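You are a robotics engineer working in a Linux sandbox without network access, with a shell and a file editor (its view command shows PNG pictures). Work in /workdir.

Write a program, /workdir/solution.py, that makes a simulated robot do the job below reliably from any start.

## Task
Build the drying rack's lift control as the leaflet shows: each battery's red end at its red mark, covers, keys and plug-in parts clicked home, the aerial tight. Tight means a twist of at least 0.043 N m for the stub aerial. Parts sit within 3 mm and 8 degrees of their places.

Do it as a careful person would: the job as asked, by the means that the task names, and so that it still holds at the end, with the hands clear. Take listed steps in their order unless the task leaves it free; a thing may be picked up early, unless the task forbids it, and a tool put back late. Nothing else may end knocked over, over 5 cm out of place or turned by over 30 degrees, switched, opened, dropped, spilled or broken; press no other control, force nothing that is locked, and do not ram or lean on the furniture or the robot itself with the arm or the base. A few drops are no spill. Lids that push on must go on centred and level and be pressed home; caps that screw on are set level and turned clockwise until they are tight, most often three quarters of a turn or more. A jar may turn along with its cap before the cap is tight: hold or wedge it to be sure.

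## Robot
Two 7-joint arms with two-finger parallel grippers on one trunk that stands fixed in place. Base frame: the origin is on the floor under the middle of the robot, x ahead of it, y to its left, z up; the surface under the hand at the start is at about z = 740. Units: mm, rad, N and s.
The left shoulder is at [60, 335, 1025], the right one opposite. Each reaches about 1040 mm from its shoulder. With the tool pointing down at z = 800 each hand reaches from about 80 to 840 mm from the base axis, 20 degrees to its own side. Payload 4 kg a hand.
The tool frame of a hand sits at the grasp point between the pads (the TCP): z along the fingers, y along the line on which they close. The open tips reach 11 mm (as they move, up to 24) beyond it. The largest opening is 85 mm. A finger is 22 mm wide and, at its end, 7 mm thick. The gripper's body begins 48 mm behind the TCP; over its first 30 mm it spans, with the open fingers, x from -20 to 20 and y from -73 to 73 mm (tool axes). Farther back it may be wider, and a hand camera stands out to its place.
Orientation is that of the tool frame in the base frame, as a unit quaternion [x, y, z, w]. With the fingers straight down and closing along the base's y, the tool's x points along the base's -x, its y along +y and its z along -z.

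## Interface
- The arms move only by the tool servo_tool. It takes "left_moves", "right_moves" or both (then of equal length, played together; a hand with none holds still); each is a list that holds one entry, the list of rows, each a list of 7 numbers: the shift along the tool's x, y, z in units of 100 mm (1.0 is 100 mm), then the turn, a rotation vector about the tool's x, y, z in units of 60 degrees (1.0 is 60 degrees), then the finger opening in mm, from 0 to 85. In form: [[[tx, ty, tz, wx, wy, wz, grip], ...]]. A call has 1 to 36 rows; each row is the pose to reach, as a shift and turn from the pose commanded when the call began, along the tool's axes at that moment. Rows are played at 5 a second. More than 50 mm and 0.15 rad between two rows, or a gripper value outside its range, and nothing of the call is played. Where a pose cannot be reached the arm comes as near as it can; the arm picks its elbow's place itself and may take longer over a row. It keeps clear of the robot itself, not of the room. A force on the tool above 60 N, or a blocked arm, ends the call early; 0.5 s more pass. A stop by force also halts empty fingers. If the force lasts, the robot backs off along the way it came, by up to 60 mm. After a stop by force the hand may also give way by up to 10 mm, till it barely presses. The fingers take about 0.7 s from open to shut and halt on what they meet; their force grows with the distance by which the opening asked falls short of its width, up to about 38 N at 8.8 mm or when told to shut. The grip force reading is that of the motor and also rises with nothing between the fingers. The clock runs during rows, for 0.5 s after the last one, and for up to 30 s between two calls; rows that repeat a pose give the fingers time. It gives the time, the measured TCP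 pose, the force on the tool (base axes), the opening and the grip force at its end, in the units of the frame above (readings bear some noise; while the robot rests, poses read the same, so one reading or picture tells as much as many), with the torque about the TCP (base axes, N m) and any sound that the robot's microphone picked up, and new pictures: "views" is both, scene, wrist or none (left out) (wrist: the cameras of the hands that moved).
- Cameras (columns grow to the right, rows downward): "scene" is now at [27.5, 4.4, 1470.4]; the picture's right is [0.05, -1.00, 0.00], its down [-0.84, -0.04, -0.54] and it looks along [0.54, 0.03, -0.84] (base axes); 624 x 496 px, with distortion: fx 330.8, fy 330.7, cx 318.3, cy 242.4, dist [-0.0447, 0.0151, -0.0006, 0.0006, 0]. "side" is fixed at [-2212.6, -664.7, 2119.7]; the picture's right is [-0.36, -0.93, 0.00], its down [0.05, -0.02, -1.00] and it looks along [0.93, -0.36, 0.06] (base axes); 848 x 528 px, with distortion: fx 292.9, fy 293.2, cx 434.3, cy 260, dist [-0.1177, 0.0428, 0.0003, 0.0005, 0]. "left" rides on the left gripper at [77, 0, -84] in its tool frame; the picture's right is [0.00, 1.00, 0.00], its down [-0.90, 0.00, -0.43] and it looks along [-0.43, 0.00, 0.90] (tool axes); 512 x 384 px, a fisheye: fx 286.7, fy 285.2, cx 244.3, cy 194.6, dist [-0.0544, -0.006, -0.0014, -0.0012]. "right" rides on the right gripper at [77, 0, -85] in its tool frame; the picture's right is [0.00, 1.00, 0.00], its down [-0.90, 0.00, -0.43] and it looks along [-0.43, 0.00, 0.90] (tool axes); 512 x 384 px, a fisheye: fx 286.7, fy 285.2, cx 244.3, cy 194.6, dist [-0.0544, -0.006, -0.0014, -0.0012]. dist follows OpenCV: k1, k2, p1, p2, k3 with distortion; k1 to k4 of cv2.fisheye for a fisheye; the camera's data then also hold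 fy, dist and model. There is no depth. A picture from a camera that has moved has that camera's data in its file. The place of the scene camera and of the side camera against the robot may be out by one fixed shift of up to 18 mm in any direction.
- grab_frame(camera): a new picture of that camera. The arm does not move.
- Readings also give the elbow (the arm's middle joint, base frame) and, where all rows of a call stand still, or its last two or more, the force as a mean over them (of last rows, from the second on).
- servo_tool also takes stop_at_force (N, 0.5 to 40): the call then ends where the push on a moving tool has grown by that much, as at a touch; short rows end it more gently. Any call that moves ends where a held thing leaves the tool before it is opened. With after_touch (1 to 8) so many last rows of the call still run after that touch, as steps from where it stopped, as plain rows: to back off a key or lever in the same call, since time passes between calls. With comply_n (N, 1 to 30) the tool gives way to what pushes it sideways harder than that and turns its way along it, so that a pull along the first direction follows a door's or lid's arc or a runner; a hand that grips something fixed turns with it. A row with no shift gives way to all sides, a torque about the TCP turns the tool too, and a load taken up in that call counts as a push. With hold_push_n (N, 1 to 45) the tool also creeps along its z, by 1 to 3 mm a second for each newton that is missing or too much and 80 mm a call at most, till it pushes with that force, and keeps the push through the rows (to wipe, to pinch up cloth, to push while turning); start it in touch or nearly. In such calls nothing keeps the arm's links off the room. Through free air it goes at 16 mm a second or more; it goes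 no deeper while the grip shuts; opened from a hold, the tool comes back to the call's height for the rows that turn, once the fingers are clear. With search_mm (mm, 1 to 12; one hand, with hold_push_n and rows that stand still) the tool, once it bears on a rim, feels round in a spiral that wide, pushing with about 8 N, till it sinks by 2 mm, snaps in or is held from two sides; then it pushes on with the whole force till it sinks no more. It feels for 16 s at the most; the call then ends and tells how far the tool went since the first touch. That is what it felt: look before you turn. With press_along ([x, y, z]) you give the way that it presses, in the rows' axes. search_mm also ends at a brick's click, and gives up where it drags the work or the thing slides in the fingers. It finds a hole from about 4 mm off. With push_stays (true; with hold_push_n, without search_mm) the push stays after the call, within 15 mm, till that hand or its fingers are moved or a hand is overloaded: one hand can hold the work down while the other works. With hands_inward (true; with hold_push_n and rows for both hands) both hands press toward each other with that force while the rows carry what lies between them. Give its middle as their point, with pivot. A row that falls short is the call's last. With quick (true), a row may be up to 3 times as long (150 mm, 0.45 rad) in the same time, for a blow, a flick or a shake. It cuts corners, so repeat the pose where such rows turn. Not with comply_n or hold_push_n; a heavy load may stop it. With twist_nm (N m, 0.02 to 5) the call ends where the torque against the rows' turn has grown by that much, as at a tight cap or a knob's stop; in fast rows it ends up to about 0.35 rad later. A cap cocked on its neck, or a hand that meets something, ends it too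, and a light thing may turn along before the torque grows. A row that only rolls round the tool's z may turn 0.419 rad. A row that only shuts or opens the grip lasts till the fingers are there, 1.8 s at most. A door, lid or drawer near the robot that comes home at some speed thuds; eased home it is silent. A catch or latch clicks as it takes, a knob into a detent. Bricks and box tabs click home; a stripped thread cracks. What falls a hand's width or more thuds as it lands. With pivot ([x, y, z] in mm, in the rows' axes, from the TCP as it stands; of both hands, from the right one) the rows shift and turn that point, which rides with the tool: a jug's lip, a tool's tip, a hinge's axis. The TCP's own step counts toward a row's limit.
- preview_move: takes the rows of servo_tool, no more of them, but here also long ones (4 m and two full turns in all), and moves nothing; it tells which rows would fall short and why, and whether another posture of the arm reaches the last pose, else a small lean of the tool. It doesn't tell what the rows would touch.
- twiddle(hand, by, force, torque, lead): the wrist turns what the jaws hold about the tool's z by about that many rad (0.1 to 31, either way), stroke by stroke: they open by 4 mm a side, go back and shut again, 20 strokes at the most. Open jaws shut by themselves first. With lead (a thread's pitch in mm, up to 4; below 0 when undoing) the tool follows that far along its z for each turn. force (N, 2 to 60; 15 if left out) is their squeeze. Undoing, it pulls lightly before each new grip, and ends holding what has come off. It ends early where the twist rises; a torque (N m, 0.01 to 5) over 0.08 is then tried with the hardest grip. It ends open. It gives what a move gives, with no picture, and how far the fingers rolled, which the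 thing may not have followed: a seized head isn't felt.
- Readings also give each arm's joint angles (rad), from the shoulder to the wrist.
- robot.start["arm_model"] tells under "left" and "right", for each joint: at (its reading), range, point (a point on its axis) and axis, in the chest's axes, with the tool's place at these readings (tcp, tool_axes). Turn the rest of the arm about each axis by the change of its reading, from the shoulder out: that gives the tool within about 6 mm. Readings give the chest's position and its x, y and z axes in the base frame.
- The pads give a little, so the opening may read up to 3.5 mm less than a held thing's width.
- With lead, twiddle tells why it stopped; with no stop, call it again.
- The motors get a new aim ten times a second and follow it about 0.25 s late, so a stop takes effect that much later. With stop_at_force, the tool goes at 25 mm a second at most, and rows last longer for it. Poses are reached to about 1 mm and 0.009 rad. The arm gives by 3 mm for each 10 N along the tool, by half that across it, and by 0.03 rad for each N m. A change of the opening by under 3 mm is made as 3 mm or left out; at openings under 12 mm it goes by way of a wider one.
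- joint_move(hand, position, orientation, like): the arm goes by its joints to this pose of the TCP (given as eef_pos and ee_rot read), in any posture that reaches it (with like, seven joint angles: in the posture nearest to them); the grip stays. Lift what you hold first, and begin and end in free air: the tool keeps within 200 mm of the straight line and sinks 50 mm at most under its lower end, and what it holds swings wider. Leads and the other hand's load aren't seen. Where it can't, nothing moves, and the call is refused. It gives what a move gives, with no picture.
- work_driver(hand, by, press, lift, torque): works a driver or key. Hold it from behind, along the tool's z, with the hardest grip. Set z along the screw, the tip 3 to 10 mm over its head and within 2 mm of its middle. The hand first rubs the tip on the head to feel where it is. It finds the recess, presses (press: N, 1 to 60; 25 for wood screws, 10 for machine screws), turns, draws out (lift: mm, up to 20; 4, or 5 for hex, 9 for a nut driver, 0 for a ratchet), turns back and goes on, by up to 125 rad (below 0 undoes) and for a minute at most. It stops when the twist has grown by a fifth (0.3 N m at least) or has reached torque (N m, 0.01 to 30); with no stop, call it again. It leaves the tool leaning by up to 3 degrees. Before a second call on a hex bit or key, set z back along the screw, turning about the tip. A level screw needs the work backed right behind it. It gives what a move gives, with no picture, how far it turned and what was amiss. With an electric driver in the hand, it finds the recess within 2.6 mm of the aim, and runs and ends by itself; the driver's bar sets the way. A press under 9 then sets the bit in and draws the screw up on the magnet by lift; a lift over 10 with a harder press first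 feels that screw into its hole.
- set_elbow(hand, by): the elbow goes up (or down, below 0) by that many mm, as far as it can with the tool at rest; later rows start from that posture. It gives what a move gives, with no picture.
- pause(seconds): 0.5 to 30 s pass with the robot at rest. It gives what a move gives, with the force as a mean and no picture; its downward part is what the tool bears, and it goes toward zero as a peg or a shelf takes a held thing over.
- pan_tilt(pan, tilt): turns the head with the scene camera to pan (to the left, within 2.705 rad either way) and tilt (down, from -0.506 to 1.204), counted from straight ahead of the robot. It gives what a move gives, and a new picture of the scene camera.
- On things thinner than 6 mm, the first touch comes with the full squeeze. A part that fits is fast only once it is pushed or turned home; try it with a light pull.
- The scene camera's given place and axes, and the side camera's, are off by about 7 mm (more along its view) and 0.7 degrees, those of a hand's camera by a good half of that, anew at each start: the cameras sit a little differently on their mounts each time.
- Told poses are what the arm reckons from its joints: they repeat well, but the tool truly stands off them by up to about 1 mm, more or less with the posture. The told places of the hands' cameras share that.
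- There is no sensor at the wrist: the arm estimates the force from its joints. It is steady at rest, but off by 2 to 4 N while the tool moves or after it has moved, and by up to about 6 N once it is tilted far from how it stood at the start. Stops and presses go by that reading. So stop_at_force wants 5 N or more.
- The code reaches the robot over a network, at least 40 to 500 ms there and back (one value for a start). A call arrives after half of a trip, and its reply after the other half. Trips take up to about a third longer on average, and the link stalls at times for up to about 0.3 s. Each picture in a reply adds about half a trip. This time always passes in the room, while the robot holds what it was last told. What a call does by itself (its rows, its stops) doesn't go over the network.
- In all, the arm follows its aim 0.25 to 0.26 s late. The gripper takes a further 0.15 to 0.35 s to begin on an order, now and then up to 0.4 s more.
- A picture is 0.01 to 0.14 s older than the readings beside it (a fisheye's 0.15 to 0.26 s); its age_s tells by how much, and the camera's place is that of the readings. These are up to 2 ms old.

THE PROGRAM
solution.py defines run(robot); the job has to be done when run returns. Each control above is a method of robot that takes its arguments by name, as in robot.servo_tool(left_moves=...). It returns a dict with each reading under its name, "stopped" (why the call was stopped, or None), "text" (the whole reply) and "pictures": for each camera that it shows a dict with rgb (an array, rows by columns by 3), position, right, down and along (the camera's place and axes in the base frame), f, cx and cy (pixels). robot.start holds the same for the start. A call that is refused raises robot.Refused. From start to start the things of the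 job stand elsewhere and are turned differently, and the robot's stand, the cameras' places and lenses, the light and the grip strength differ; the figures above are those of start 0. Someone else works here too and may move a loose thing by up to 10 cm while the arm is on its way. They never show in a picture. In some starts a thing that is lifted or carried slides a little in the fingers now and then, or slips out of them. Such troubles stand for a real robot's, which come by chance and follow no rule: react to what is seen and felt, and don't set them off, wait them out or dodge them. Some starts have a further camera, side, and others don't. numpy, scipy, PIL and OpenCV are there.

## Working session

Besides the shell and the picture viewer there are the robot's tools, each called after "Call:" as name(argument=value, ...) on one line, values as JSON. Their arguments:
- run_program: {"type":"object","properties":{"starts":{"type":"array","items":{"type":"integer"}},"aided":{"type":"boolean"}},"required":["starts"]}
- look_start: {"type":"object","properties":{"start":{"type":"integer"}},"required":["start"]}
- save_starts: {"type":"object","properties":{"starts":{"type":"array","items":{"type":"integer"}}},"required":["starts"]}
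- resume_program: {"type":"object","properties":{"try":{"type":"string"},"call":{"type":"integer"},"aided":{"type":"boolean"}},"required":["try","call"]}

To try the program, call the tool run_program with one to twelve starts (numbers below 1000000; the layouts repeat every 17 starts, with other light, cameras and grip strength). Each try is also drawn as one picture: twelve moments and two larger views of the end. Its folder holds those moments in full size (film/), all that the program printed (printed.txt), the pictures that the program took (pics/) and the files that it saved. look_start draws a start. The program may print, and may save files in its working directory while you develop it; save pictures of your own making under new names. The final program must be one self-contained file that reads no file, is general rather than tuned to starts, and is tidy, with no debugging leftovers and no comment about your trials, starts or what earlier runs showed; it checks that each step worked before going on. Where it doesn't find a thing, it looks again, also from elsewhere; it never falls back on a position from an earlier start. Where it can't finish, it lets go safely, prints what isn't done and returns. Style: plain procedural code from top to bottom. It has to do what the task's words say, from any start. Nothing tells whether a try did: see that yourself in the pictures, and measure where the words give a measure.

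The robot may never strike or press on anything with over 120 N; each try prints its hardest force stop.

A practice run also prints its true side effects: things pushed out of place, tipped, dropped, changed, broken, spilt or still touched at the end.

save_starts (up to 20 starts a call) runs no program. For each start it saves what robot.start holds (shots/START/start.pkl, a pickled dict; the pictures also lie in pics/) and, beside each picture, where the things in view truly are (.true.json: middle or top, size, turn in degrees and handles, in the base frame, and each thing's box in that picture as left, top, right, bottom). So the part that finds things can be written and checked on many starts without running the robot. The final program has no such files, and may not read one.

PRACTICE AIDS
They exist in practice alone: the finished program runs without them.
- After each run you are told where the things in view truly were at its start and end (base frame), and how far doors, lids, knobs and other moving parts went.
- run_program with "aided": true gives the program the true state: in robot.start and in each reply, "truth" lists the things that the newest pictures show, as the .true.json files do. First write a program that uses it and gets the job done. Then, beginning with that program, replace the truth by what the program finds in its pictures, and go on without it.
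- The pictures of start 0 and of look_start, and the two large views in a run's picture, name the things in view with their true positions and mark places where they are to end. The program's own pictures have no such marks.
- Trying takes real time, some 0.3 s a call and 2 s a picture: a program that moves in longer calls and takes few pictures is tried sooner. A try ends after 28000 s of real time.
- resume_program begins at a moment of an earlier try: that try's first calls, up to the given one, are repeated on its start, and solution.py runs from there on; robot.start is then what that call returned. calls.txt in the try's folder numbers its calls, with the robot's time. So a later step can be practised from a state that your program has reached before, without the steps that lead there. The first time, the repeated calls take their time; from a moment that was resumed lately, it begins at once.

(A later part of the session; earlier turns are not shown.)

```bash
cd /workdir; cat src/c_vision.py src/d_arm.py
```

```text
# ---------------------------------------------------------------- pictures

# Each colour runs from its dull to its glossy look (see hues), and has a width.
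COLOURS = {
    "table": ((0, 0, -0.25), (0, 0, 0.05), 0.03),
    "beige": ((0.16, 0.08, 0.1), (0.16, 0.08, 0.5), 0.025),
    "white": ((0.11, 0.11, 0.2), (0.14, 0.13, 1.1), 0.04),
    "grey": ((0.07, 0.19, -0.6), (0.08, 0.2, -0.05), 0.035),
    "black": ((0.03, 0.05, -1.5), (0.1, 0.16, -0.55), 0.05),
    "red": ((1.3, 0.06, -0.8), (0.5, 0.12, 0.05), 0.09),
    "green": ((-0.55, -0.42, -0.9), (-0.17, -0.11, -0.15), 0.06),
    "blue": ((-0.38, 0.7, -0.7), (-0.07, 0.36, 0.1), 0.08),
    "yellow": ((0.28, -1.15, -0.5), (0.17, -0.3, 0.4), 0.08),
    "orange": ((0.95, -0.75, -0.6), (0.55, -0.35, 0.1), 0.08),
    "purple": ((0.44, 0.76, -0.5), (0.21, 0.37, 0), 0.06),
}


def tip(opening):
    """How far the finger tips reach beyond the grasp point."""
    return np.sqrt(57.15 ** 2 - (opening / 2 - 5) ** 2) - 32.7


def finger_pieces(opening):
    z = tip(opening)
    return [piece for s in (-1, 1) for piece in (box(0, s * (opening / 2 + 3.4), 23.5, 8.5, z - 40, z + 1),
                                                 box(0, s * (opening / 2 + 11), 22, 12, z - 60, z - 5))]


def finger_faces(opening):
    """The light sides of the two finger tips, which face the camera."""
    faces = [mark(rect(19.8 - tip(opening), s * (opening / 2 + 4.5), 34.5, 5.2), 10.5) for s in (-1, 1)]
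    return model(placed(faces, frame(axes=turn("y", 90))), 1.0)


def table_tint(logs):
    """The two colour ratios of the light green top, which is the commonest green thing in view."""
    tints = logs[logs[..., 2] > 4, :2]
    green, level = -tints.mean(1), 0.1
    for _ in range(8):
        level = (np.percentile(green, 10) + np.median(green[green >= min(level, green.max())])) / 2
    return np.median(tints[green >= level], 0)


def hues(hand, image):
    """Per pixel the logarithms of red / green, blue / green and brightness, less those of the table nearby."""
    r, g, b = np.log(image + 4).transpose(2, 0, 1)
    logs = np.dstack([r - g, b - g, (r + g + b) / 3])
    smooth = cv2.blur(logs, (5, 5))
    if hand not in S.tint:
        S.tint[hand] = table_tint(smooth)
    tint = S.tint[hand]
    for reach in (0.07, 0.05):
        bare = (norm(smooth[..., :2] - tint, axis=2) < reach) & (smooth[..., 2] > 3.6)
        tint = np.median(smooth[bare, :2], 0) if bare.any() else tint
    bare = cv2.erode(bare.astype(np.float32), np.ones((5, 5)))[..., None] + 1e-6
    small = cv2.resize(np.dstack([logs * bare, bare]), None, fx=0.25, fy=0.25, interpolation=cv2.INTER_AREA)
    near = sum(cv2.GaussianBlur(small, (0, 0), width) * weight for width, weight in ((2.5, 1), (8, 0.02), (30, 0.0004)))
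    return logs - cv2.resize(near[..., :3] / near[..., 3:], logs.shape[1::-1])


def odds(values):
    """Per pixel and colour, from 0 to 1, how well that colour fits."""
    fits = []
    for dull, glossy, width in COLOURS.values():
        scale = np.float32([1 / width, 1 / width, 0.3 / width])
        line, off = np.float32(np.subtract(glossy, dull)) * scale, (values - np.float32(dull)) * scale
        off -= np.clip(off @ line / (line @ line), 0, 1)[..., None] * line
        fits.append(1 / (1 + off ** 2 @ np.float32([0.5, 0.5, 0.5])) ** 2)
    fits = dict(zip(COLOURS, fits / np.maximum(np.max(fits, 0), 0.05)))
    return {**fits, "black": np.maximum(fits["black"], 0.6 * fits["grey"]), "grey": np.maximum(fits["grey"], 0.5 * fits["black"])}


def make_view(hand, picture, tool, opening):
    axes = Rotation.from_matrix(np.array([picture[k] for k in ("right", "down", "along")]).T).as_matrix()
    image = cv2.GaussianBlur(picture["rgb"].astype(np.float32), (0, 0), 0.6)
    return SimpleNamespace(hand=hand, picture=picture, told=frame(picture["position"], axes), tool=tool, opening=opening,
                           image=image, odds=odds(hues(hand, image)), screens=placed(finger_pieces(opening), tool))


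def camera(view):
    return view.told @ S.mount[view.hand]


def project(view, T, points):
    """Pixels of points that are given in the frame T."""
    c, p = apply(inv(camera(view)) @ T, points), view.picture
    r = np.hypot(c[..., 0], c[..., 1])
    angle = np.arctan2(r, c[..., 2])
    scale = angle * np.polyval([*p["dist"][::-1], 1], angle ** 2) / np.maximum(r, 1e-9)
    return np.stack([p["cx"] + p["f"] * c[..., 0] * scale, p["cy"] + p["fy"] * c[..., 1] * scale], -1)


def sample(image, uv, mode=cv2.INTER_CUBIC):
    return cv2.remap(image, uv.astype(np.float32), None, mode, borderMode=cv2.BORDER_REPLICATE)


def in_picture(view, uv):
    h, w = view.image.shape[:2]
    centred = np.abs(uv - [w / 2, h / 2])
    return (centred[..., 0] < w / 2 - 6) & (centred[..., 1] < h / 2 - 6) & (norm(centred, axis=-1) < 270)


def outline(view, m, T):
    """The model's edge points that the view shows: their indices, pixels and normals."""
    eye = camera(view)[:3, 3]
    i = visible(m, apply(inv(T), eye))
    i = i[~hidden(view.screens, eye, apply(T, m.P[i]))]
    i = i[in_picture(view, project(view, T, m.P[i]))]
    uv = project(view, T, m.P[i])
    return i, uv, unit(project(view, T, m.P[i] + 0.2 * m.along[i]) - uv)[:, ::-1] * [1, -1]


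def find_edges(view, m, T, reach):
    """For each edge point the image edge within reach pixels, with the normal and a weight."""
    i, uv, n = outline(view, m, T)
    if len(i) == 0:
        return i, uv, n, np.zeros(0)
    s = np.arange(-reach - 1, reach + 1.01, 0.5)
    line = uv[:, None] + s[:, None] * n[:, None]
    profile = sum(sample(view.image, line + k * (n[:, None, ::-1] * [1, -1])) for k in (-1.2, 0, 1.2)) / 3
    slope = norm(profile[:, 2:] - profile[:, :-2], axis=2)
    before, at, after, s = slope[:, :-2], slope[:, 1:-1], slope[:, 2:], s[2:-2]
    peak = (at >= after) & (at > before)
    k = np.arange(len(i)), np.argmax(peak * np.sqrt(at) * np.exp(-(s / reach) ** 2), 1)
    a, b, c = before[k], at[k], after[k]
    offset = s[k[1]] + 0.25 * np.clip((a - c) / np.minimum(a - 2 * b + c, -1e-6), -2, 2)
    return i, uv + offset[:, None] * n, n, peak[k] * b ** 2 / (b ** 2 + 100)


def adjust(scene, spread, reaches, x=None):
    """Fits unknowns x, known to about their spread; scene(x) lists (view, model, frame).

    Returns x and the share of edge points that found their edge.
    """
    x, prior = np.zeros(len(spread)) if x is None else x, np.diag(1 / np.array(spread, float) ** 2)
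    for reach in reaches:
        found = [find_edges(view, m, T, reach) for view, m, T in scene(x)]
        weight = np.concatenate([f[3] for f in found])
        misses = [np.concatenate([((project(view, T, m.P[i]) - uv) * n).sum(1)
                                  for (view, m, T), (i, uv, n, _) in zip(scene(x + dx), found)])
                  for dx in np.vstack([0 * x, 1e-3 * np.eye(len(x))])]
        J, step = (np.array(misses[1:]) - misses[0]).T / 1e-3, 0 * x
        for _ in range(8):
            miss = misses[0] + J @ step
            JW = J.T * weight / (1 + (miss / max(0.6, reach / 5)) ** 2)
            step = -np.linalg.solve(JW @ J + prior, JW @ misses[0] + prior @ x)
        x = x + step
    return x, (weight * (np.abs(miss) < 1)).sum() / max(len(miss), 1)


def fit(views, m, T, spread, reaches=(8, 6, 4, 3, 2), axes=np.eye(3)):
    """The frame near T at which the model matches; spread is for shifts and turns along the axes."""
    centre = frame(apply(T, m.P.mean(0)), axes)
    local = inv(centre) @ T
    x, share = adjust(lambda x: [(view, m, centre @ nudge(x) @ local) for view in views], spread, reaches)
    return centre @ nudge(x) @ local, share


# ---------------------------------------------------------------- the arms

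UPPER_ARM, FOREARM, WRIST = 421.0, 314.0, 309.5
EYE = np.array([77.0, 0.0, -84.0])
HOVER = 45.0


def take(reply):
    """Keeps the readings of a reply."""
    S.reply = reply
    S.tool = {h: frame(reply[h + "_eef_pos"], Rotation.from_quat(reply[h + "_ee_rot"]).as_matrix()) for h in HANDS}
    return reply


def opening(hand):
    return S.reply[hand + "_grip_width"]


def posture(hand, T):
    """The arm at a tool pose with its elbow up: its spare reach, its wrist's bend and roll."""
    shoulder = np.array(S.reply["chest position"]) + np.array([60, 335 * SIDE[hand], 0]) @ S.reply["chest axes"]
    wrist = T[:3, 3] - WRIST * T[:3, 2]
    span, line = norm(wrist - shoulder), unit(wrist - shoulder)
    along = min((UPPER_ARM ** 2 - FOREARM ** 2 + span ** 2) / (2 * span), UPPER_ARM)
    elbow = shoulder + along * line + np.sqrt(UPPER_ARM ** 2 - along ** 2) * unit(UP - line * line[2])
    back = (elbow - wrist) @ T[:3, :3]
    return SimpleNamespace(elbow=elbow, wrist=wrist, spare=UPPER_ARM + FOREARM - span, span=span,
                           ahead=(elbow - shoulder)[:2] @ unit(line[:2]), bend=between(back, -UP), roll=heading(back) % 360)


def tool_axes(yaw, lean=(0, 0, 0)):
    return cv2.Rodrigues(np.radians(lean, dtype=float))[0] @ turn("z", yaw) @ DOWN


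def yaw_and_lean(T):
    lean = swing(-UP, T[:3, 2])
    return heading(-(cv2.Rodrigues(np.radians(-lean))[0] @ T[:3, 0])), lean


def glide(start, end, step=40.0, roll=0.0):
    """Poses from start to end; of the two ways to turn, the one nearer to roll is taken."""
    (yaw0, lean0), (yaw1, lean1) = yaw_and_lean(start), yaw_and_lean(end)
    change, shift = roll + wrap(yaw1 - yaw0 - roll), end[:3, 3] - start[:3, 3]
    n = int(max(norm(shift) / step, (abs(change) + norm(lean1 - lean0)) / 7.5)) + 1
    return [frame(start[:3, 3] + t * shift, tool_axes(yaw0 + t * change, lean0 + t * (lean1 - lean0)))
            for t in np.arange(1, n + 1) / n]


def roll_now(hand):
    return 180 - SIDE[hand] * np.degrees(S.reply[hand + "_joint angles"][6])


def play(hand, poses, grip=None, **options):
    """Moves the tool through the poses.  Returns the last reply."""
    S.grip[hand] = S.grip[hand] if grip is None else float(np.clip(grip, 0, 85))
    for k in range(0, len(poses), 36):
        steps = [inv(S.aim[hand]) @ T for T in poses[k:k + 36]]
        rows = [[*map(float, np.r_[T[:3, 3] / 100, rotvec(T[:3, :3]) / 60]), S.grip[hand]] for T in steps]
        reply = take(S.robot.servo_tool(**{hand + "_moves": [rows]}, views="none", **options))
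        aim = S.aim[hand] @ steps[-1]
        off = inv(aim) @ S.tool[hand]
        lost = reply["stopped"] or (not options and (norm(off[:3, 3]) > 2.5 or norm(rotvec(off[:3, :3])) > 1.5))
        S.aim[hand] = S.tool[hand] if lost else aim
        if lost:
            break
    return reply


def move(hand, *poses, grip=None, step=40.0, rest=0, **options):
    """Moves straight from pose to pose, then rests for so many rows."""
    rows = [S.aim[hand]]
    for T in poses:
        rows += glide(rows[-1], T, step)
    return play(hand, rows[1:] + rows[-1:] * rest, grip, **options)


def raise_elbow(hand):
    if norm(posture(hand, S.tool[hand]).elbow - S.reply[hand + "_elbow"]) > 80:
        take(S.robot.set_elbow(hand=hand, by=100))
        S.aim[hand] = S.tool[hand]


def snap(hand):
    picture = S.robot.grab_frame(camera=hand)["pictures"][hand]
    return make_view(hand, picture, S.tool[hand], opening(hand))


def begin(robot):
    S.robot = robot
    take(robot.start)
    S.aim = dict(S.tool)
    S.grip = {h: 85.0 for h in HANDS}
    S.mount = {h: np.eye(4) for h in HANDS}
    S.tint = {}
```

```bash
cd /workdir; cat src/e_plan.py src/f_room.py
```

```text
# ---------------------------------------------------------------- room for the hand

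@cache
def hand_balls(width):
    """Balls (x, y, z, radius) that fill the hand; those of its body carry a margin."""
    h, z = width / 2, tip(width)
    rods = [((0, 0, -92), (0, 0, -WRIST), 50), ((80, 0, -98), (40, 0, -115), 25), ((-42, -8, -100), (-42, 8, -100), 27)]
    for s in (-1, 1):
        rods += [((x, s * (h + 3.4), z - 3.4), (x, s * (h + 3.4), z - 22), 3.4) for x in (-7.6, -2.5, 2.5, 7.6)]
        rods += [((x, s * (h + 9.5), z - 10), (x, s * (h + 9.5), z - 34), 4) for x in (-5, 0, 5)]
        rods += [((x, s * (h + 15), z - 48), (x, s * 56, -78), 15) for x in (-7, 7)]
        rods += [((50, s * 26, -156), (20, s * 26, -156), 30)]
    return np.array([[*p, r] for a, b, r in rods for p in np.linspace(a, b, int(norm(np.subtract(a, b)) / (1.2 * r)) + 2)])


@cache
def part_balls(kind):
    p = PARTS[kind]
    spans = [np.linspace(a + 3, b - 3, int((b - a) / 11) + 2) for a, b in zip(p.low, p.high)]
    return np.array([[*point, 3] for point in product(*spans)])


def obstacles(but=None):
    """All that stands about, as boxes and cylinders: their inverse frames, half sizes and roundness."""
    pieces = S.fixtures + [p for t in S.things if t is not but for p in placed(t.pieces, t.T) if p.solid]
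    return inv([p.middle for p in pieces]), np.array([p.halves for p in pieces]), np.array([p.round for p in pieces])


def gap(balls, T, blocks):
    """The least distance between the blocks and balls that are given in the frame T."""
    local = blocks[0] @ T
    away = norm(np.maximum(np.abs(local[:, :3, 3]) - blocks[1], 0), axis=1)
    local, halves, rounds = (column[away < max(away.min() + 1, 200)] for column in (local, *blocks[1:]))
    q = np.abs(local[:, :3, :3] @ balls[:, :3].T + local[:, :3, 3:])
    q[rounds, 0], q[rounds, 1] = np.hypot(q[rounds, 0], q[rounds, 1]), 0
    q -= halves[:, :, None]
    return (np.sqrt((np.maximum(q, 0) ** 2).sum(1)) + np.minimum(q.max(1), 0) - balls[:, 3]).min()


def height(balls, T):
    return (apply(T, balls[:, :3])[:, 2] - balls[:, 3]).min() - S.table


def ease(hand, T):
    """How far the arm stays within its limits and off the wall; 6 is comfortable, below 0 won't do."""
    arm = posture(hand, T)
    wall = S.wall - apply(inv(S.desk), np.array([arm.elbow, arm.wrist]))[:, 1].max()
    return min((arm.spare - 6) / 3, (arm.span - 270) / 8, (arm.ahead - 60) / 8, (110 - arm.bend) / 2, (155 - abs(arm.roll - 180)) / 4,
               (wall - 130) / 8)


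def worry(room):
    return np.inf if room < -0.5 else max(6 - room, 0) ** 2 / 3


# ---------------------------------------------------------------- planning

def upright(item):
    return abs(item.T[2, 2]) < 0.5 if item.kind == "battery" else item.T[2, 2] > 0.9


def grasps(item, leans):
    """Ways to take the thing: tool frame, width and cost."""
    p, axes = PARTS[item.kind], item.T[:3, :3]
    k = np.argmax(np.abs(axes[2]))
    up = axes[:, k] * np.sign(axes[2, k])
    if not p.round:
        sides = [(s * axes[:, j], p.size[j]) for j in range(3) for s in (-1, 1) if j != k and p.size[j] < 72]
    elif k == 2:
        sides = [(axes @ turn("z", a)[:, 0], p.size[0]) for a in range(0, 360, 30)]
    else:
        up = unit(UP - axes[:, 2] * axes[2, 2])
        sides = [(s * np.cross(up, axes[:, 2]), p.size[0]) for s in (-1, 1)]
    centre = apply(item.T, p.centre)
    under = centre + up * ((apply(item.T, p.body) - centre) @ up).min()
    shifts = (0, -15, 15) if p.size.max() > 60 else (0,)
    for (y, width), lean, low, shift in product(sides, leans, p.lows, shifts):
        z = -nudge(np.r_[0, 0, 0, y * lean])[:3, :3] @ up
        across = z - up * (z @ up)
        knuckle = under + up * (low + 3.4 + 7.6 * norm(across)) - 3.4 * across + shift * np.cross(y, up)
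        G = frame(knuckle - z * (tip(width) - 3.4), np.c_[np.cross(y, z), y, z])
        yield G, width, abs(lean) / 6 + abs(shift) / 4 + low / 8 + width / 10


def strain(hand, T):
    crossing = max(-SIDE[hand] * T[1, 3], 0)
    return worry(min(ease(hand, T), ease(hand, raised(T, HOVER)))) + crossing / 60


def plans(item, targets, leans):
    """Yields ways to bring the thing to one of the targets (frame, cost), best first."""
    blocks, queue = obstacles(item), []
    for G, width, cost in grasps(item, leans):
        picks = [(hand, strain(hand, G) + (hand != S.hand)) for hand in HANDS]
        if height(hand_balls(width), G) < 0.3 or min(c for _, c in picks) == np.inf:
            continue
        tight, spare = min((worry(gap(hand_balls(width + s), G, blocks) + 1) + (12 - s) / 2, s) for s in (6, 12))
        for (hand, effort), (T, extra) in product(picks, targets):
            P = T @ inv(item.T) @ G
            if P[2, 2] < -0.5 and tight + effort < np.inf and height(hand_balls(width), P) > 0.3:
                way = SimpleNamespace(hand=hand, grasp=G, release=P, target=T, width=width, wide=width + spare, leans=leans)
                heappush(queue, (cost + tight + effort + extra, id(way), 0, way))
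    while queue:
        cost, key, stage, way = heappop(queue)
        if stage == 2:
            way.cost = cost
            yield way
            continue
        cost += worry(gap(hand_balls(way.width + 4), way.release, blocks) + 2) if stage else strain(way.hand, way.release)
        if cost < np.inf:
            heappush(queue, (cost, key, stage + 1, way))


def rests(item, axes):
    """Free places on the table, with the thing's axes as given but for a turn about the vertical."""
    balls, blocks, p = part_balls(item.kind), obstacles(item), PARTS[item.kind]
    z = S.table - min((piece.V @ axes[2]).min() for piece in p.pieces)
    spots = [apply(S.desk, np.array([x, y, 0])) for x in range(-400, 401, 20) for y in range(40, 260, 20)]
    spots = [s for s in spots if on_table(s, 30 + p.size.max() / 2)]
    shell = S.shell.T[:3, 3]
    cost = [norm(s - shell) / 150 + norm(s - item.T[:3, 3]) / 300 + max(norm(s[:2]) - 520, 0) / 30
            + worry(gap(np.array([[0, 0, 0, p.size.min() / 2]]), frame(s + UP * 8), blocks) / 7 - 1.5) for s in spots]
    chosen = []
    for k in np.argsort(cost):
        if len(chosen) < 5 and cost[k] < np.inf and all(norm(spots[k] - spots[j]) > 50 for j in chosen):
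            chosen.append(k)
    frames = [(frame((*spots[k][:2], z), turn("z", yaw) @ axes), cost[k]) for k in chosen for yaw in range(0, 360, 30)]
    return [(T, c) for T, c in frames if gap(balls, T, blocks) > 8]


def next_move(item, depth=2):
    """The next transfer on the thing's way to its seat: straight there, or to a rest on the table."""
    if upright(item):
        targets = [(S.shell.T @ seat, between(seat[:3, 0], -UP) / 4 if item.kind == "battery" else 0)
                   for seat in free_seats(item.kind)]
        for way in plans(item, targets, (0, -10, 10, -20, 20)):
            return SimpleNamespace(**vars(way), final=True)
    if not depth:
        return None
    level = levelled(item.kind, item.T)
    lies = [level] if depth > 1 or upright(item) else []
    if not upright(item):
        lies.insert(0, np.eye(3) if level[2, 2] > -0.5 else turn("x", 90))
    for axes in lies:
        leans = (0, -18, 18, -35, 35, -48, 48) if axes is level else (-35, 35, -45, 45)
        tried = []
        for way in plans(item, rests(item, axes), leans):
            if len(tried) == 10:
                break
            if not any(T is way.target for T in tried):
                tried.append(way.target)
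                then, item.T = item.T, way.target
                onward = next_move(item, depth - 1)
                item.T = then
                if onward:
                    return SimpleNamespace(**vars(way), final=False)
    return None


def levelled(kind, T):
    """The axes of a part at T as it would lie on a bare table."""
    axes = T[:3, :3]
    if PARTS[kind].round and abs(axes[2, 2]) < 0.7:
        return turn("z", heading(axes[:, 2])) @ turn("y", 99 if kind == "aerial" else 90)
    k = np.argmax(np.abs(axes[2]))
    return nudge(np.r_[0, 0, 0, swing(axes[:, k] * np.sign(axes[2, k]), UP)])[:3, :3] @ axes


def free_seats(kind):
    return [seat for seat in PARTS[kind].seats if (kind, seat[1, 3]) not in S.taken]


def on_table(point, margin):
    x, y, _ = apply(inv(S.desk), point)
    return y > margin and S.ends[0] + margin < x < S.ends[1] - margin


def travel(hand, goal, grip=None, load=None):
    """Takes the hand, and its load, over everything to the goal and lets it settle."""
    raise_elbow(hand)
    start, blocks = S.aim[hand], obstacles(load)
    balls = hand_balls(max(opening(hand), grip or 0))
    if load:
        cargo = part_balls(load.kind)
        balls = np.vstack([balls, np.c_[apply(S.held, cargo[:, :3]), cargo[:, 3]]])
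    best = None
    for out, lift in product((0, 60, 140), (0, 25, 55, 100)):
        z = max(start[2, 3], goal[2, 3]) + lift
        ends = [raised(T, z - T[2, 3]) for T in (start, goal)]
        path = glide(*ends, 25, posture(hand, goal).roll - roll_now(hand))
        path = [frame(-S.desk[:3, 1] * out * np.sin(np.pi * (k + 1) / len(path))) @ T for k, T in enumerate(path)]
        room = min(min(gap(balls, T, blocks) - 4, height(balls, T) - 4, ease(hand, T) + 4) for T in ends[:1] + path)
        if best is None or room > best[0] + 1:
            best = room, glide(start, ends[0]) + path + glide(ends[1], goal)
        if room > 4:
            break
    if best[0] < -4:
        raise Trouble("no free way for the %s hand" % hand)
    play(hand, best[1] + [goal] * 2, grip)
    if norm(S.tool[hand][:3, 3] - goal[:3, 3]) > 3:
        move(hand, goal, rest=2)
    if norm(S.tool[hand][:3, 3] - goal[:3, 3]) > 6:
        raise Trouble("the %s hand did not get there" % hand)


def park(hand):
    """Takes the hand to its own side, as far from the work as there is room."""
    homes = [frame((x, y * SIDE[hand], S.table + z), tool_axes(yaw))
             for x, y, z, yaw in product((300, 340, 380, 420), (200, 260, 320), (130, 180, 230), range(0, 360, 45))]
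    homes.sort(key=lambda T: worry(ease(hand, T)) + (T[0, 3] - SIDE[hand] * T[1, 3]) / 12 - T[2, 3] / 40
               + abs(posture(hand, T).roll - 180) / 40)
    blocks = obstacles()
    travel(hand, next((T for T in homes if gap(hand_balls(opening(hand)), T, blocks) > 30), homes[0]))


def use(hand):
    """Makes this the working hand; the other one gets out of the way."""
    if S.hand != hand:
        park("left" if hand == "right" else "right")
    S.hand = hand


# ---------------------------------------------------------------- the table

def spread_out(view, images, points):
    """The images' values at a grid of points, and where the view shows them."""
    uv, eye = project(view, np.eye(4), points), camera(view)[:3, 3]
    seen = in_picture(view, uv)
    seen[seen] = ~hidden(view.screens, eye, points[seen])
    return np.array([sample(image, uv, cv2.INTER_LINEAR) for image in images]), seen


def largest(mask):
    n, labels, stats, _ = cv2.connectedComponentsWithStats(mask.astype(np.uint8), connectivity=4)
    return labels == 1 + np.argmax(stats[1:, cv2.CC_STAT_AREA]) if n > 1 else mask


def lattice(T, xs, ys, z=0.0):
    return apply(T, np.stack([*np.meshgrid(xs, ys), np.full((len(ys), len(xs)), z)], -1))


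def bare_top(views, points):
    """Where any of the views shows the bare table, and where any shows anything."""
    top, known = np.zeros((2, *points.shape[:2]), bool)
    for view in views:
        values, seen = spread_out(view, [view.odds["table"]], points)
        top |= seen & (values[0] > 0.7)
        known |= seen
    return top, known


def find_desk(views):
    """Finds the table's front edge and ends, and how deep it is up to the leaflets."""
    points = lattice(frame(UP * S.table), np.arange(0, 1100, 4), np.arange(-800, 800, 4))
    top, known = bare_top(views, points)
    top = largest(cv2.morphologyEx(np.uint8(top), cv2.MORPH_OPEN, np.ones((3, 3))))
    rim = points[top & (cv2.dilate((known & ~top).astype(np.uint8), np.ones((3, 3))) > 0)]
    best = (0, 0, 0)
    for yaw in range(-180, 1):
        front = np.percentile(points[top] @ turn("z", yaw)[:, 1], 0.3)
        best = max(best, ((np.abs(rim @ turn("z", yaw)[:, 1] - front) < 10).sum(), yaw, front))
    S.desk = flat(0, 0, S.table, best[1]) @ frame((0, best[2], 0))
    x, y, _ = apply(inv(S.desk), points[top]).T
    S.ends = np.percentile(x, [0.3, 99.7])
    S.foot = np.percentile([y[np.abs(x - at) < 6].max(initial=0) for at in np.arange(*S.ends, 10)], 40)
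    S.wall = S.foot + 120
    S.fixtures = backdrop([(-1500, 1500)])


def backdrop(spans):
    """The wall, and the leaflets that lean on it over these spans of the table."""
    leaning = S.desk @ frame((0, S.foot - 4, 0), turn("x", -22))
    return (placed([box(0, S.wall + 140, 4000, 300, -500, 1500)], S.desk)
            + placed([box((a + b) / 2, 75, b - a, 150, 0, 330) for a, b in spans], leaning))


def vantage(point, distance, dislike, hands=HANDS, load=None):
    """The hand and the pose from which to look at the point; dislike(ray, roll) rates each way."""
    sight, found = turn("y", -14)[:, 2], []
    leans = [(0, 0, 0)] + [turn("z", a)[:, 0] * b for a in range(0, 360, 45) for b in (12, 24, 38)]
    for yaw, lean in product(range(0, 360, 30), leans):
        axes = tool_axes(yaw, lean)
        T = frame(point - axes @ (EYE + sight * distance), axes)
        found += [(worry(ease(hand, T)) + dislike(axes @ sight, posture(hand, T).roll) + 2 * (hand != S.hand), hand, T)
                  for hand in hands]
    blocks = obstacles(load)
    for cost, hand, T in sorted(found, key=lambda way: way[0]):
        balls = hand_balls(85 if load is None else opening(hand))
        if cost < 40 and min(gap(balls, T, blocks), height(balls, T)) > 15:
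            return hand, T
    return None, None


def tour(hands=HANDS, load=None):
    """Pictures from above, all along the table; the wrist's roll changes from one to the next."""
    views = []
    for hand in sorted(hands, key=lambda hand: hand != S.hand):
        for k, x in enumerate(np.arange(S.ends[0] + 70, S.ends[1], 125)):
            point = apply(S.desk, np.array([x, S.foot * (0.42, 0.68)[k % 2], 0]))
            _, T = vantage(point, 270, lambda ray, roll: between(ray, -UP) ** 2 / 25 + abs(roll - (110, 250)[k % 2]) / 8, [hand], load)
            if T is not None and SIDE[hand] * T[1, 3] > -130:
                use(hand)
                travel(hand, T, grip=None if load else 85, load=load)
                views.append(snap(hand))
    return views


def draw_back():
    """Draws both hands toward the chest.  Returns pictures from before and after."""
    views = [make_view(hand, S.reply["pictures"][hand], S.tool[hand], opening(hand)) for hand in HANDS]
    for hand in HANDS:
        start = S.aim[hand]
        move(hand, frame((410, SIDE[hand] * 150, S.table + 260), start[:3, :3]), grip=85, rest=2)
        views.append(snap(hand))
    return views
```

```bash
cd /workdir; cat src/g_find.py src/h_job.py
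```

```text
# ---------------------------------------------------------------- finding the parts

CELL = 2.0


def align(views):
    """Rough camera mounts: those with which the pictures agree best about what lies on the table."""
    points = lattice(S.desk, np.arange(S.ends[0] + 10, S.ends[1] - 10, 4), np.arange(10, S.foot - 20, 4), 9)
    x, spread = np.zeros(12), np.array([4, 4, 4, 0.4, 0.4, 0.4] * 2)
    seen = np.array([cv2.erode(np.uint8(spread_out(view, [], points)[1]), np.ones((7, 7)))
                     & (norm(points - camera(view)[:3, 3], axis=2) < 350) for view in views])

    def misses(x, images):
        S.mount = {hand: nudge(d) for hand, d in zip(HANDS, (x * spread).reshape(2, 6))}
        values = np.array([sample(image, project(view, np.eye(4), points)) for view, image in zip(views, images)])
        return np.r_[(values - (values * seen).sum(0) / np.maximum(seen.sum(0), 1))[seen > 0], x]

    for blur in (8, 8, 5, 5, 3, 3, 2):
        images = [cv2.GaussianBlur(view.odds["table"], (0, 0), blur) for view in views]
        miss = misses(x, images)
        J = np.array([(misses(x + dx, images) - miss) / 0.2 for dx in 0.2 * np.eye(12)]).T
        x -= np.linalg.lstsq(J, miss, rcond=None)[0]
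    misses(x, images)


def calibrate(views, things):
    """Exact camera mounts from the edges of things that lie flat; the fingers' edges then give the table's height."""
    before, table = dict(S.mount), S.table
    pairs = [(view, k) for k, item in enumerate(things) for view in views_of(views, item.T)]
    fingers = [(SimpleNamespace(**{**vars(view), "screens": []}), finger_faces(view.opening), view.tool) for view in views]

    def scene(x, more):
        S.mount = {hand: before[hand] @ nudge(d) for hand, d in zip(HANDS, x[:12].reshape(2, 6))}
        S.table = table + x[12] * bool(more)
        frames = [flat(*item.T[:3, 3] + [dx, dy, S.table - table], yaw) @ frame(axes=item.T[:3, :3])
                  for item, (dx, dy, yaw) in zip(things, x[13:].reshape(-1, 3))]
        return [(view, things[k].model, frames[k]) for view, k in pairs] + more

    spread = [6, 6, 6, 1, 1, 1] * 2 + [2] + [4, 4, 4] * len(things)
    x, _ = adjust(lambda x: scene(x, []), spread, (6, 5, 4, 3, 2))
    x, _ = adjust(lambda x: scene(x, fingers), spread, (5, 4, 3, 2), x)
    scene(x, fingers)


def views_of(views, T):
    """The nearest of the views that show the place."""
    views = [view for view in views if in_picture(view, project(view, T, np.zeros(3)))]
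    away = [norm(camera(view)[:3, 3] - T[:3, 3]) for view in views]
    return [view for view, d in zip(views, away) if d < min(away) + 110]


def grown(mask, cells):
    return cv2.dilate(np.uint8(mask), cv2.getStructuringElement(cv2.MORPH_ELLIPSE, (2 * round(cells) + 1,) * 2)) > 0


def paint(pieces, eye, radius, cell):
    """Masks by colour of the pieces, as the eye sees them against the plane z = 0, and of a ring around them."""
    half = int((radius + 8) / cell)
    image = np.zeros((2 * half + 1,) * 2, np.uint8)
    for p in sorted(pieces, key=lambda p: p.V[:, 2].max() + 0.01 * (not p.solid)):
        if p.colour and (p.solid or p.N[0] @ (eye - p.V[0]) > 0):
            xy = eye[:2] + (p.V[:, :2] - eye[:2]) * eye[2] / (eye[2] - p.V[:, 2:])
            hull = cv2.convexHull(np.int32(16 * (xy / cell + half)))
            cv2.fillConvexPoly(image, hull, list(COLOURS).index(p.colour), shift=4)
    masks = {colour: image == k for k, colour in enumerate(COLOURS) if k and (image == k).any()}
    return {**masks, "ring": grown(image, 6 / cell) & ~grown(image, 2 / cell)}


def with_ring(maps, item):
    """Adds how well each place would do for the ring: best is the table, worst the thing's own colour."""
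    return {**maps, "ring": 0.3 * maps["table"] + 0.7 * (1 - maps[item.pieces[0].colour])}


def blend(means, masks):
    """One score from 0 to 1, out of how well each mask was met."""
    weights = {colour: masks[colour].sum() ** 0.5 for colour in means if colour != "ring"}
    body = sum(w * np.log(np.maximum(means[colour], 0) + 0.03) for colour, w in weights.items())
    return np.exp(body / sum(weights.values())) * means["ring"] ** 2


def plan_view(views, points):
    """The colours' odds at the points, most of all from the views that look straight down on them."""
    total, weights = 0, 1e-6
    for view in views:
        values, seen = spread_out(view, view.odds.values(), points)
        weight = seen * np.maximum(unit(camera(view)[:3, 3] - points)[..., 2], 0) ** 10
        total, weights = total + values * weight, weights + weight
    return dict(zip(COLOURS, np.float32(total / weights)))


def likeness(views, item, T):
    """How well the views show the thing's colours at this frame, from 0 to 1."""
    base = frame(apply(T, PARTS[item.kind].centre))
    pieces = placed(item.pieces, inv(base) @ T)
    radius = 1.2 * max(norm(p.V, axis=1).max() for p in pieces)
    sums, counts = {}, {}
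    for view in views:
        masks = paint(pieces, camera(view)[:3, 3] - base[:3, 3], radius, 1.0)
        steps = np.arange(len(masks["ring"])) - len(masks["ring"]) // 2
        values, seen = spread_out(view, view.odds.values(), lattice(base, steps, steps))
        maps = with_ring(dict(zip(COLOURS, values)), item)
        for colour, mask in masks.items():
            if (mask & seen).any():
                sums[colour] = sums.get(colour, 0) + maps[colour][mask & seen].sum()
                counts[colour] = counts.get(colour, 0) + (mask & seen).sum()
    if "ring" not in sums or len(sums) < 2:
        return 0.0
    return blend({colour: sums[colour] / counts[colour] for colour in sums}, counts)


def resting(kind, axes):
    """The frame of a part that lies on z = 0 with these axes, over the origin."""
    p = PARTS[kind]
    return frame(-axes @ p.centre * [1, 1, 0] - UP * min((piece.V @ axes[2]).min() for piece in p.pieces), axes)


def matches(item, maps, points):
    """For each way that the thing can lie, the places where its look from above fits the maps best."""
    found, maps = [], with_ring(maps, item)
    for axes in PARTS[item.kind].lies:
        T = resting(item.kind, axes)
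        radius = max(norm(p.V[:, :2], axis=1).max() for p in placed(item.pieces, T))
        best, turned = np.zeros((2, *points.shape[:2]))
        ways = max(len(PARTS[item.kind].seats), 1) if axes[2, 2] == 1 else 1
        for yaw in range(0, 360 // ways, 15 if radius < 50 else 6):
            masks = paint(placed(item.pieces, flat(0, 0, 0, yaw) @ T), UP * 1e5, radius, CELL)
            score = blend({c: cv2.filter2D(maps[c], -1, np.float32(m / m.sum())) for c, m in masks.items()}, masks)
            best, turned = np.maximum(best, score), np.where(score > best, yaw, turned)
        for _ in range(3):
            k = np.unravel_index(best.argmax(), best.shape)
            found.append((best[k], flat(*points[k][:2], S.table, turned[k] + heading(S.desk[:, 0])) @ T))
            best[norm(points - points[k], axis=2) < radius + 4] = 0
    return [T for score, T in found if score > max(0.15, 0.6 * max(score for score, _ in found))]


def lying_flat(item, T):
    """The frame that the thing would have if it lay on the bare table."""
    return frame((*apply(T, PARTS[item.kind].centre)[:2], S.table)) @ resting(item.kind, levelled(item.kind, T))


def settle(views, item, T, perched=False):
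    """Fits the thing near T, flat on the table or perched on something.  Returns a score and its frame."""
    views = views_of(views, T)
    if not views:
        return 0.0, T
    if perched:
        T, share = fit(views, item.model, T, [4, 4, 5, 6, 6, 6], (10, 8, 6, 4, 3, 2, 2))
    else:
        T, share = fit(views, item.model, T, [4, 4, 0.05, 0.02, 0.02, 6])
    return share * likeness(views, item, T), T


def perch(views, item, score, T):
    """Tries whether the thing leans or lies on something, rather than flat as at T."""
    fits, centre = [(score, T)], apply(T, PARTS[item.kind].centre)
    leans = [s * 11 * axis for s in (-1, 1) for axis in T[:3, :3].T if abs(axis[2]) < 0.5]
    for lean in [(0, 0, 0)] + (leans if score < 0.5 else []):
        guess = frame((*centre[:2], S.table + 3)) @ resting(item.kind, nudge(np.r_[0, 0, 0, lean])[:3, :3] @ T[:3, :3])
        better, found = settle(views, item, guess, True)
        if better > 1.06 * score and apply(found, PARTS[item.kind].centre)[2] > centre[2] + 1.5:
            fits.append((better, found))
    return max(fits, key=lambda found: found[0])


def footprint(item, points, margin):
    corners = np.vstack([p.V for p in placed(item.pieces, item.T)])
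    hull = cv2.convexHull(np.int32(np.round(apply(inv(S.desk), corners - points[0, 0] + S.desk[:3, 3])[:, :2] / CELL)))
    return grown(cv2.fillConvexPoly(np.zeros(points.shape[:2], np.uint8), hull, 1), margin / CELL)


def runs(row):
    """Where each stretch of true values begins and ends."""
    return np.flatnonzero(np.diff(np.r_[0, row, 0])).reshape(-1, 2)


def find_leaflets(views):
    """Finds over which spans of the table the leaflets stand; they hide what lies behind them."""
    xs = np.arange(*S.ends, 4)
    covered = plan_view(views, lattice(S.desk, xs, S.foot + np.arange(14, 36, 4)))["table"].mean(0) < 0.6
    covered = cv2.morphologyEx(np.uint8(covered)[None], cv2.MORPH_OPEN, np.ones((1, 21)))[0]
    S.leaflets = backdrop([(xs[a], xs[b - 1]) for a, b in runs(covered)])
    for view in views:
        view.screens = view.screens + S.leaflets


def map_fixtures(views, maps, points):
    """Boxes over all else on the table, each as high as no view sees the table through it."""
    x, y, _ = apply(inv(S.desk), points).transpose(2, 0, 1)
    inside = (x > S.ends[0] + 12) & (x < S.ends[1] - 12) & (y > 12) & (sum(maps.values()) > 0.3)
    rests = inside & (maps["beige"] > np.maximum(maps["table"], 0.5)) & (y < S.foot + 40)
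    other = inside & (maps["table"] < 0.5) & ~grown(rests, 1) & (y < S.foot - 12)
    other = cv2.morphologyEx(np.uint8(other), cv2.MORPH_OPEN, np.ones((3, 3)))
    layers = [(cv2.morphologyEx(np.uint8(rests), cv2.MORPH_OPEN, np.ones((2, 2))), 7.5), (other, 14)]
    for low, high in ((18, 35), (50, 80)):
        other = other & ~bare_top(views, points + UP * (low - 10))[0]
        layers.append((other, high))
    return placed([box((x[0, a] + x[0, b - 1]) / 2, at, CELL * (b - a), 2 * CELL, 0, high)
                   for mask, high in layers for row, at in zip(mask[::2], y[::2, 0]) for a, b in runs(row)], S.desk)


def locate(views, kinds):
    """Finds the shell and these loose parts, the large ones first, and maps all else that is in the way."""
    points = lattice(S.desk, np.arange(S.ends[0] - 20, S.ends[1], CELL), np.arange(-10, S.wall, CELL), 10)
    maps = plan_view(views, points)
    S.things = []
    for item in [S.shell] + [thing(kind) for kind in sorted(kinds, key=lambda kind: -PARTS[kind].size.prod())]:
        found = [settle(views, item, T) for T in matches(item, maps, points)]
        away = [0 if item is S.shell else norm(T[:3, 3] - S.shell.T[:3, 3]) for _, T in found]
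        item.all = found
        score, T = found[np.argmax([score / (1 + (d / 600) ** 4) for (score, _), d in zip(found, away)])] if found else (0, None)
        if 0 < score < 0.7 and item is not S.shell:
            score, T = perch(views, item, score, T)
        if score > 0.12:
            item.T, item.score = T, score
            S.things.append(item)
            taken = footprint(item, points, 4)
            for colour in maps:
                maps[colour][taken] = 0.8 * (colour == "table")
        elif item is S.shell:
            raise Trouble("the shell is not to be seen")
    S.fixtures = S.leaflets + map_fixtures(views, maps, points)

# ---------------------------------------------------------------- handling

def heard(reply, sound):
    return any(sound in line for line in reply["text"].split("\n") if line.startswith("heard"))


def lower(hand, goal, force, step=2.0):
    """Lowers the tool toward the goal until it meets that force.  Returns the reply."""
    reply = move(hand, goal, step=step, stop_at_force=force)
    if reply["stopped"]:
        S.aim[hand] = raised(goal, S.tool[hand][2, 3] - goal[2, 3])
    return reply


def let_go(hand, width, lift):
    move(hand, S.aim[hand], grip=width + 4.5, rest=3)
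    S.held = None
    move(hand, raised(S.aim[hand], lift), step=12)


def pick(item, way):
    """Looks at the thing from above its grasp, takes it and lifts it."""
    hand = way.hand
    use(hand)
    travel(hand, raised(way.grasp, HOVER), grip=way.wide)
    before = item.T
    if not relocate(snap(hand), item):
        raise Trouble("the %s is not where it was" % item.kind)
    if norm(item.T[:3, 3] - before[:3, 3]) > 6:
        raise Trouble("the %s has moved" % item.kind)
    goal = min((G for G, _, _ in grasps(item, way.leans)),
               key=lambda G: norm(G - item.T @ inv(before) @ way.grasp) + norm(rotvec(G[:3, :3].T @ way.grasp[:3, :3])))
    move(hand, raised(goal, 22), step=15)
    if lower(hand, goal, 12, step=4)["stopped"] and S.tool[hand][2, 3] > goal[2, 3] + 2:
        move(hand, raised(goal, HOVER), step=15)
        raise Trouble("the fingers met something at the %s" % item.kind)
    move(hand, S.aim[hand], grip=0, rest=5)
    if abs(opening(hand) - way.width) > 2.5:
        let_go(hand, way.wide - 4.5, HOVER)
        raise Trouble("the fingers missed the %s" % item.kind)
    S.held = frame((inv(S.tool[hand]) @ goal)[:3, 3] * [1, 0, 1]) @ inv(goal) @ item.T
    move(hand, raised(S.aim[hand], 30), step=10)


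def lay_down(item, way):
    hand, goal = way.hand, way.target @ inv(S.held)
    travel(hand, raised(goal, 30), load=item)
    check_hold(snap(hand), item, way)
    goal = way.target @ inv(S.held)
    move(hand, raised(goal, 8), step=10)
    lower(hand, raised(goal, -4), 6, step=1.5)
    item.T = raised(S.tool[hand] @ S.held, 0)
    log("laid", d6(inv(way.target) @ item.T))
    item.T = frame((*item.T[:2, 3], way.target[2, 3]), way.target[:3, :3])
    let_go(hand, way.width + 6, HOVER + 10)


def check_hold(view, item, way):
    if abs(opening(view.hand) - way.width) > 2.5:
        raise Trouble("the %s slipped out" % item.kind)
    T, share = fit([view], item.model, view.tool @ S.held, [1, .3, .4, .5, 1, .5], (6, 4, 3, 2), view.tool[:3, :3])
    held = inv(view.tool) @ T
    log("hold", item.kind, d6(held @ inv(S.held)), apply(held, PARTS[item.kind].centre) - apply(S.held, PARTS[item.kind].centre), share)
    S.held = held
    view.screens = view.screens + placed(item.pieces, T)


def engage(item, way, seat):
    """Sets the held part on its seat; where it meets a rim it tries the likeliest spot next."""
    hand, entry = way.hand, PARTS[item.kind].entry
    goal = S.shell.T @ seat @ inv(S.held)
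    grid = np.stack(np.meshgrid(*[np.arange(-3, 3.1, 0.25)] * 2), -1)
    belief = np.exp(-norm(grid, axis=2) / 0.6)
    for _ in range(16):
        aim = frame((*grid[np.unravel_index(cv2.GaussianBlur(belief, (0, 0), 2).argmax(), belief.shape)], 0)) @ goal
        move(hand, raised(aim, entry + 3), step=6)
        lower(hand, raised(aim, -8), 8, step=1.5)
        miss = S.tool[hand][:3, 3] - goal[:3, 3]
        log("engage", item.kind, aim[:2, 3] - goal[:2, 3], miss, heard(S.reply, "snap"))
        if miss[2] < entry - 2 or heard(S.reply, "snap"):
            return goal
        belief *= 1 - 0.85 * np.exp(-(norm(grid - miss[:2], axis=2) / 0.7) ** 4)
        move(hand, raised(S.aim[hand], 3))
    raise Trouble("the %s does not go in" % item.kind)


def press(hand, goal, forces, until_click):
    for force in forces:
        if until_click and heard(S.reply, "snap"):
            break
        lower(hand, raised(S.aim[hand], -10 - force), force, step=2)
        log("press", force, S.tool[hand][:3, 3] - goal[:3, 3], heard(S.reply, "snap"))
    return heard(S.reply, "snap")


def insert(item, way):
    hand, kind = way.hand, item.kind
    seat = min(free_seats(kind), key=lambda seat: norm(S.shell.T @ seat - way.target))
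    travel(hand, raised(way.target @ inv(S.held), PARTS[kind].entry + 22), load=item)
    view = snap(hand)
    check_hold(view, item, way)
    if not relocate(view, S.shell):
        raise Trouble("the shell is not where it was")
    cv2.imwrite("over_%s_%d.jpg" % (kind, S.robot.n), overlay(view, [(S.shell.model, S.shell.T)], way.target[:3, 3], 170, 800, 600))
    goal = engage(item, way, seat)
    if kind == "aerial":
        screw(hand, goal)
    elif kind in ("battery", "board"):
        press(hand, goal, (25,), False)
    elif not press(hand, goal, (18, 30, 40), True):
        say("NO CLICK", kind)
    let_go(hand, way.width, 40)
    S.things.remove(item)
    S.taken.append((kind, seat[1, 3]))
    S.shell.pieces = S.shell.pieces + placed(item.pieces, seat)
    S.shell.model = model(S.shell.pieces, 2.5)


def build_in(kind):
    item = next(t for t in S.things if t.kind == kind)
    for _ in range(4):
        t0 = time.time(); way = next_move(item)
        say(kind, way and (way.hand, way.final, round(way.cost, 1), d6(way.grasp)[:3], *yaw_and_lean(way.grasp), d6(way.target)), round(time.time() - t0, 1))
        pick(item, way)
        if way.final:
            return insert(item, way)
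        lay_down(item, way)
```

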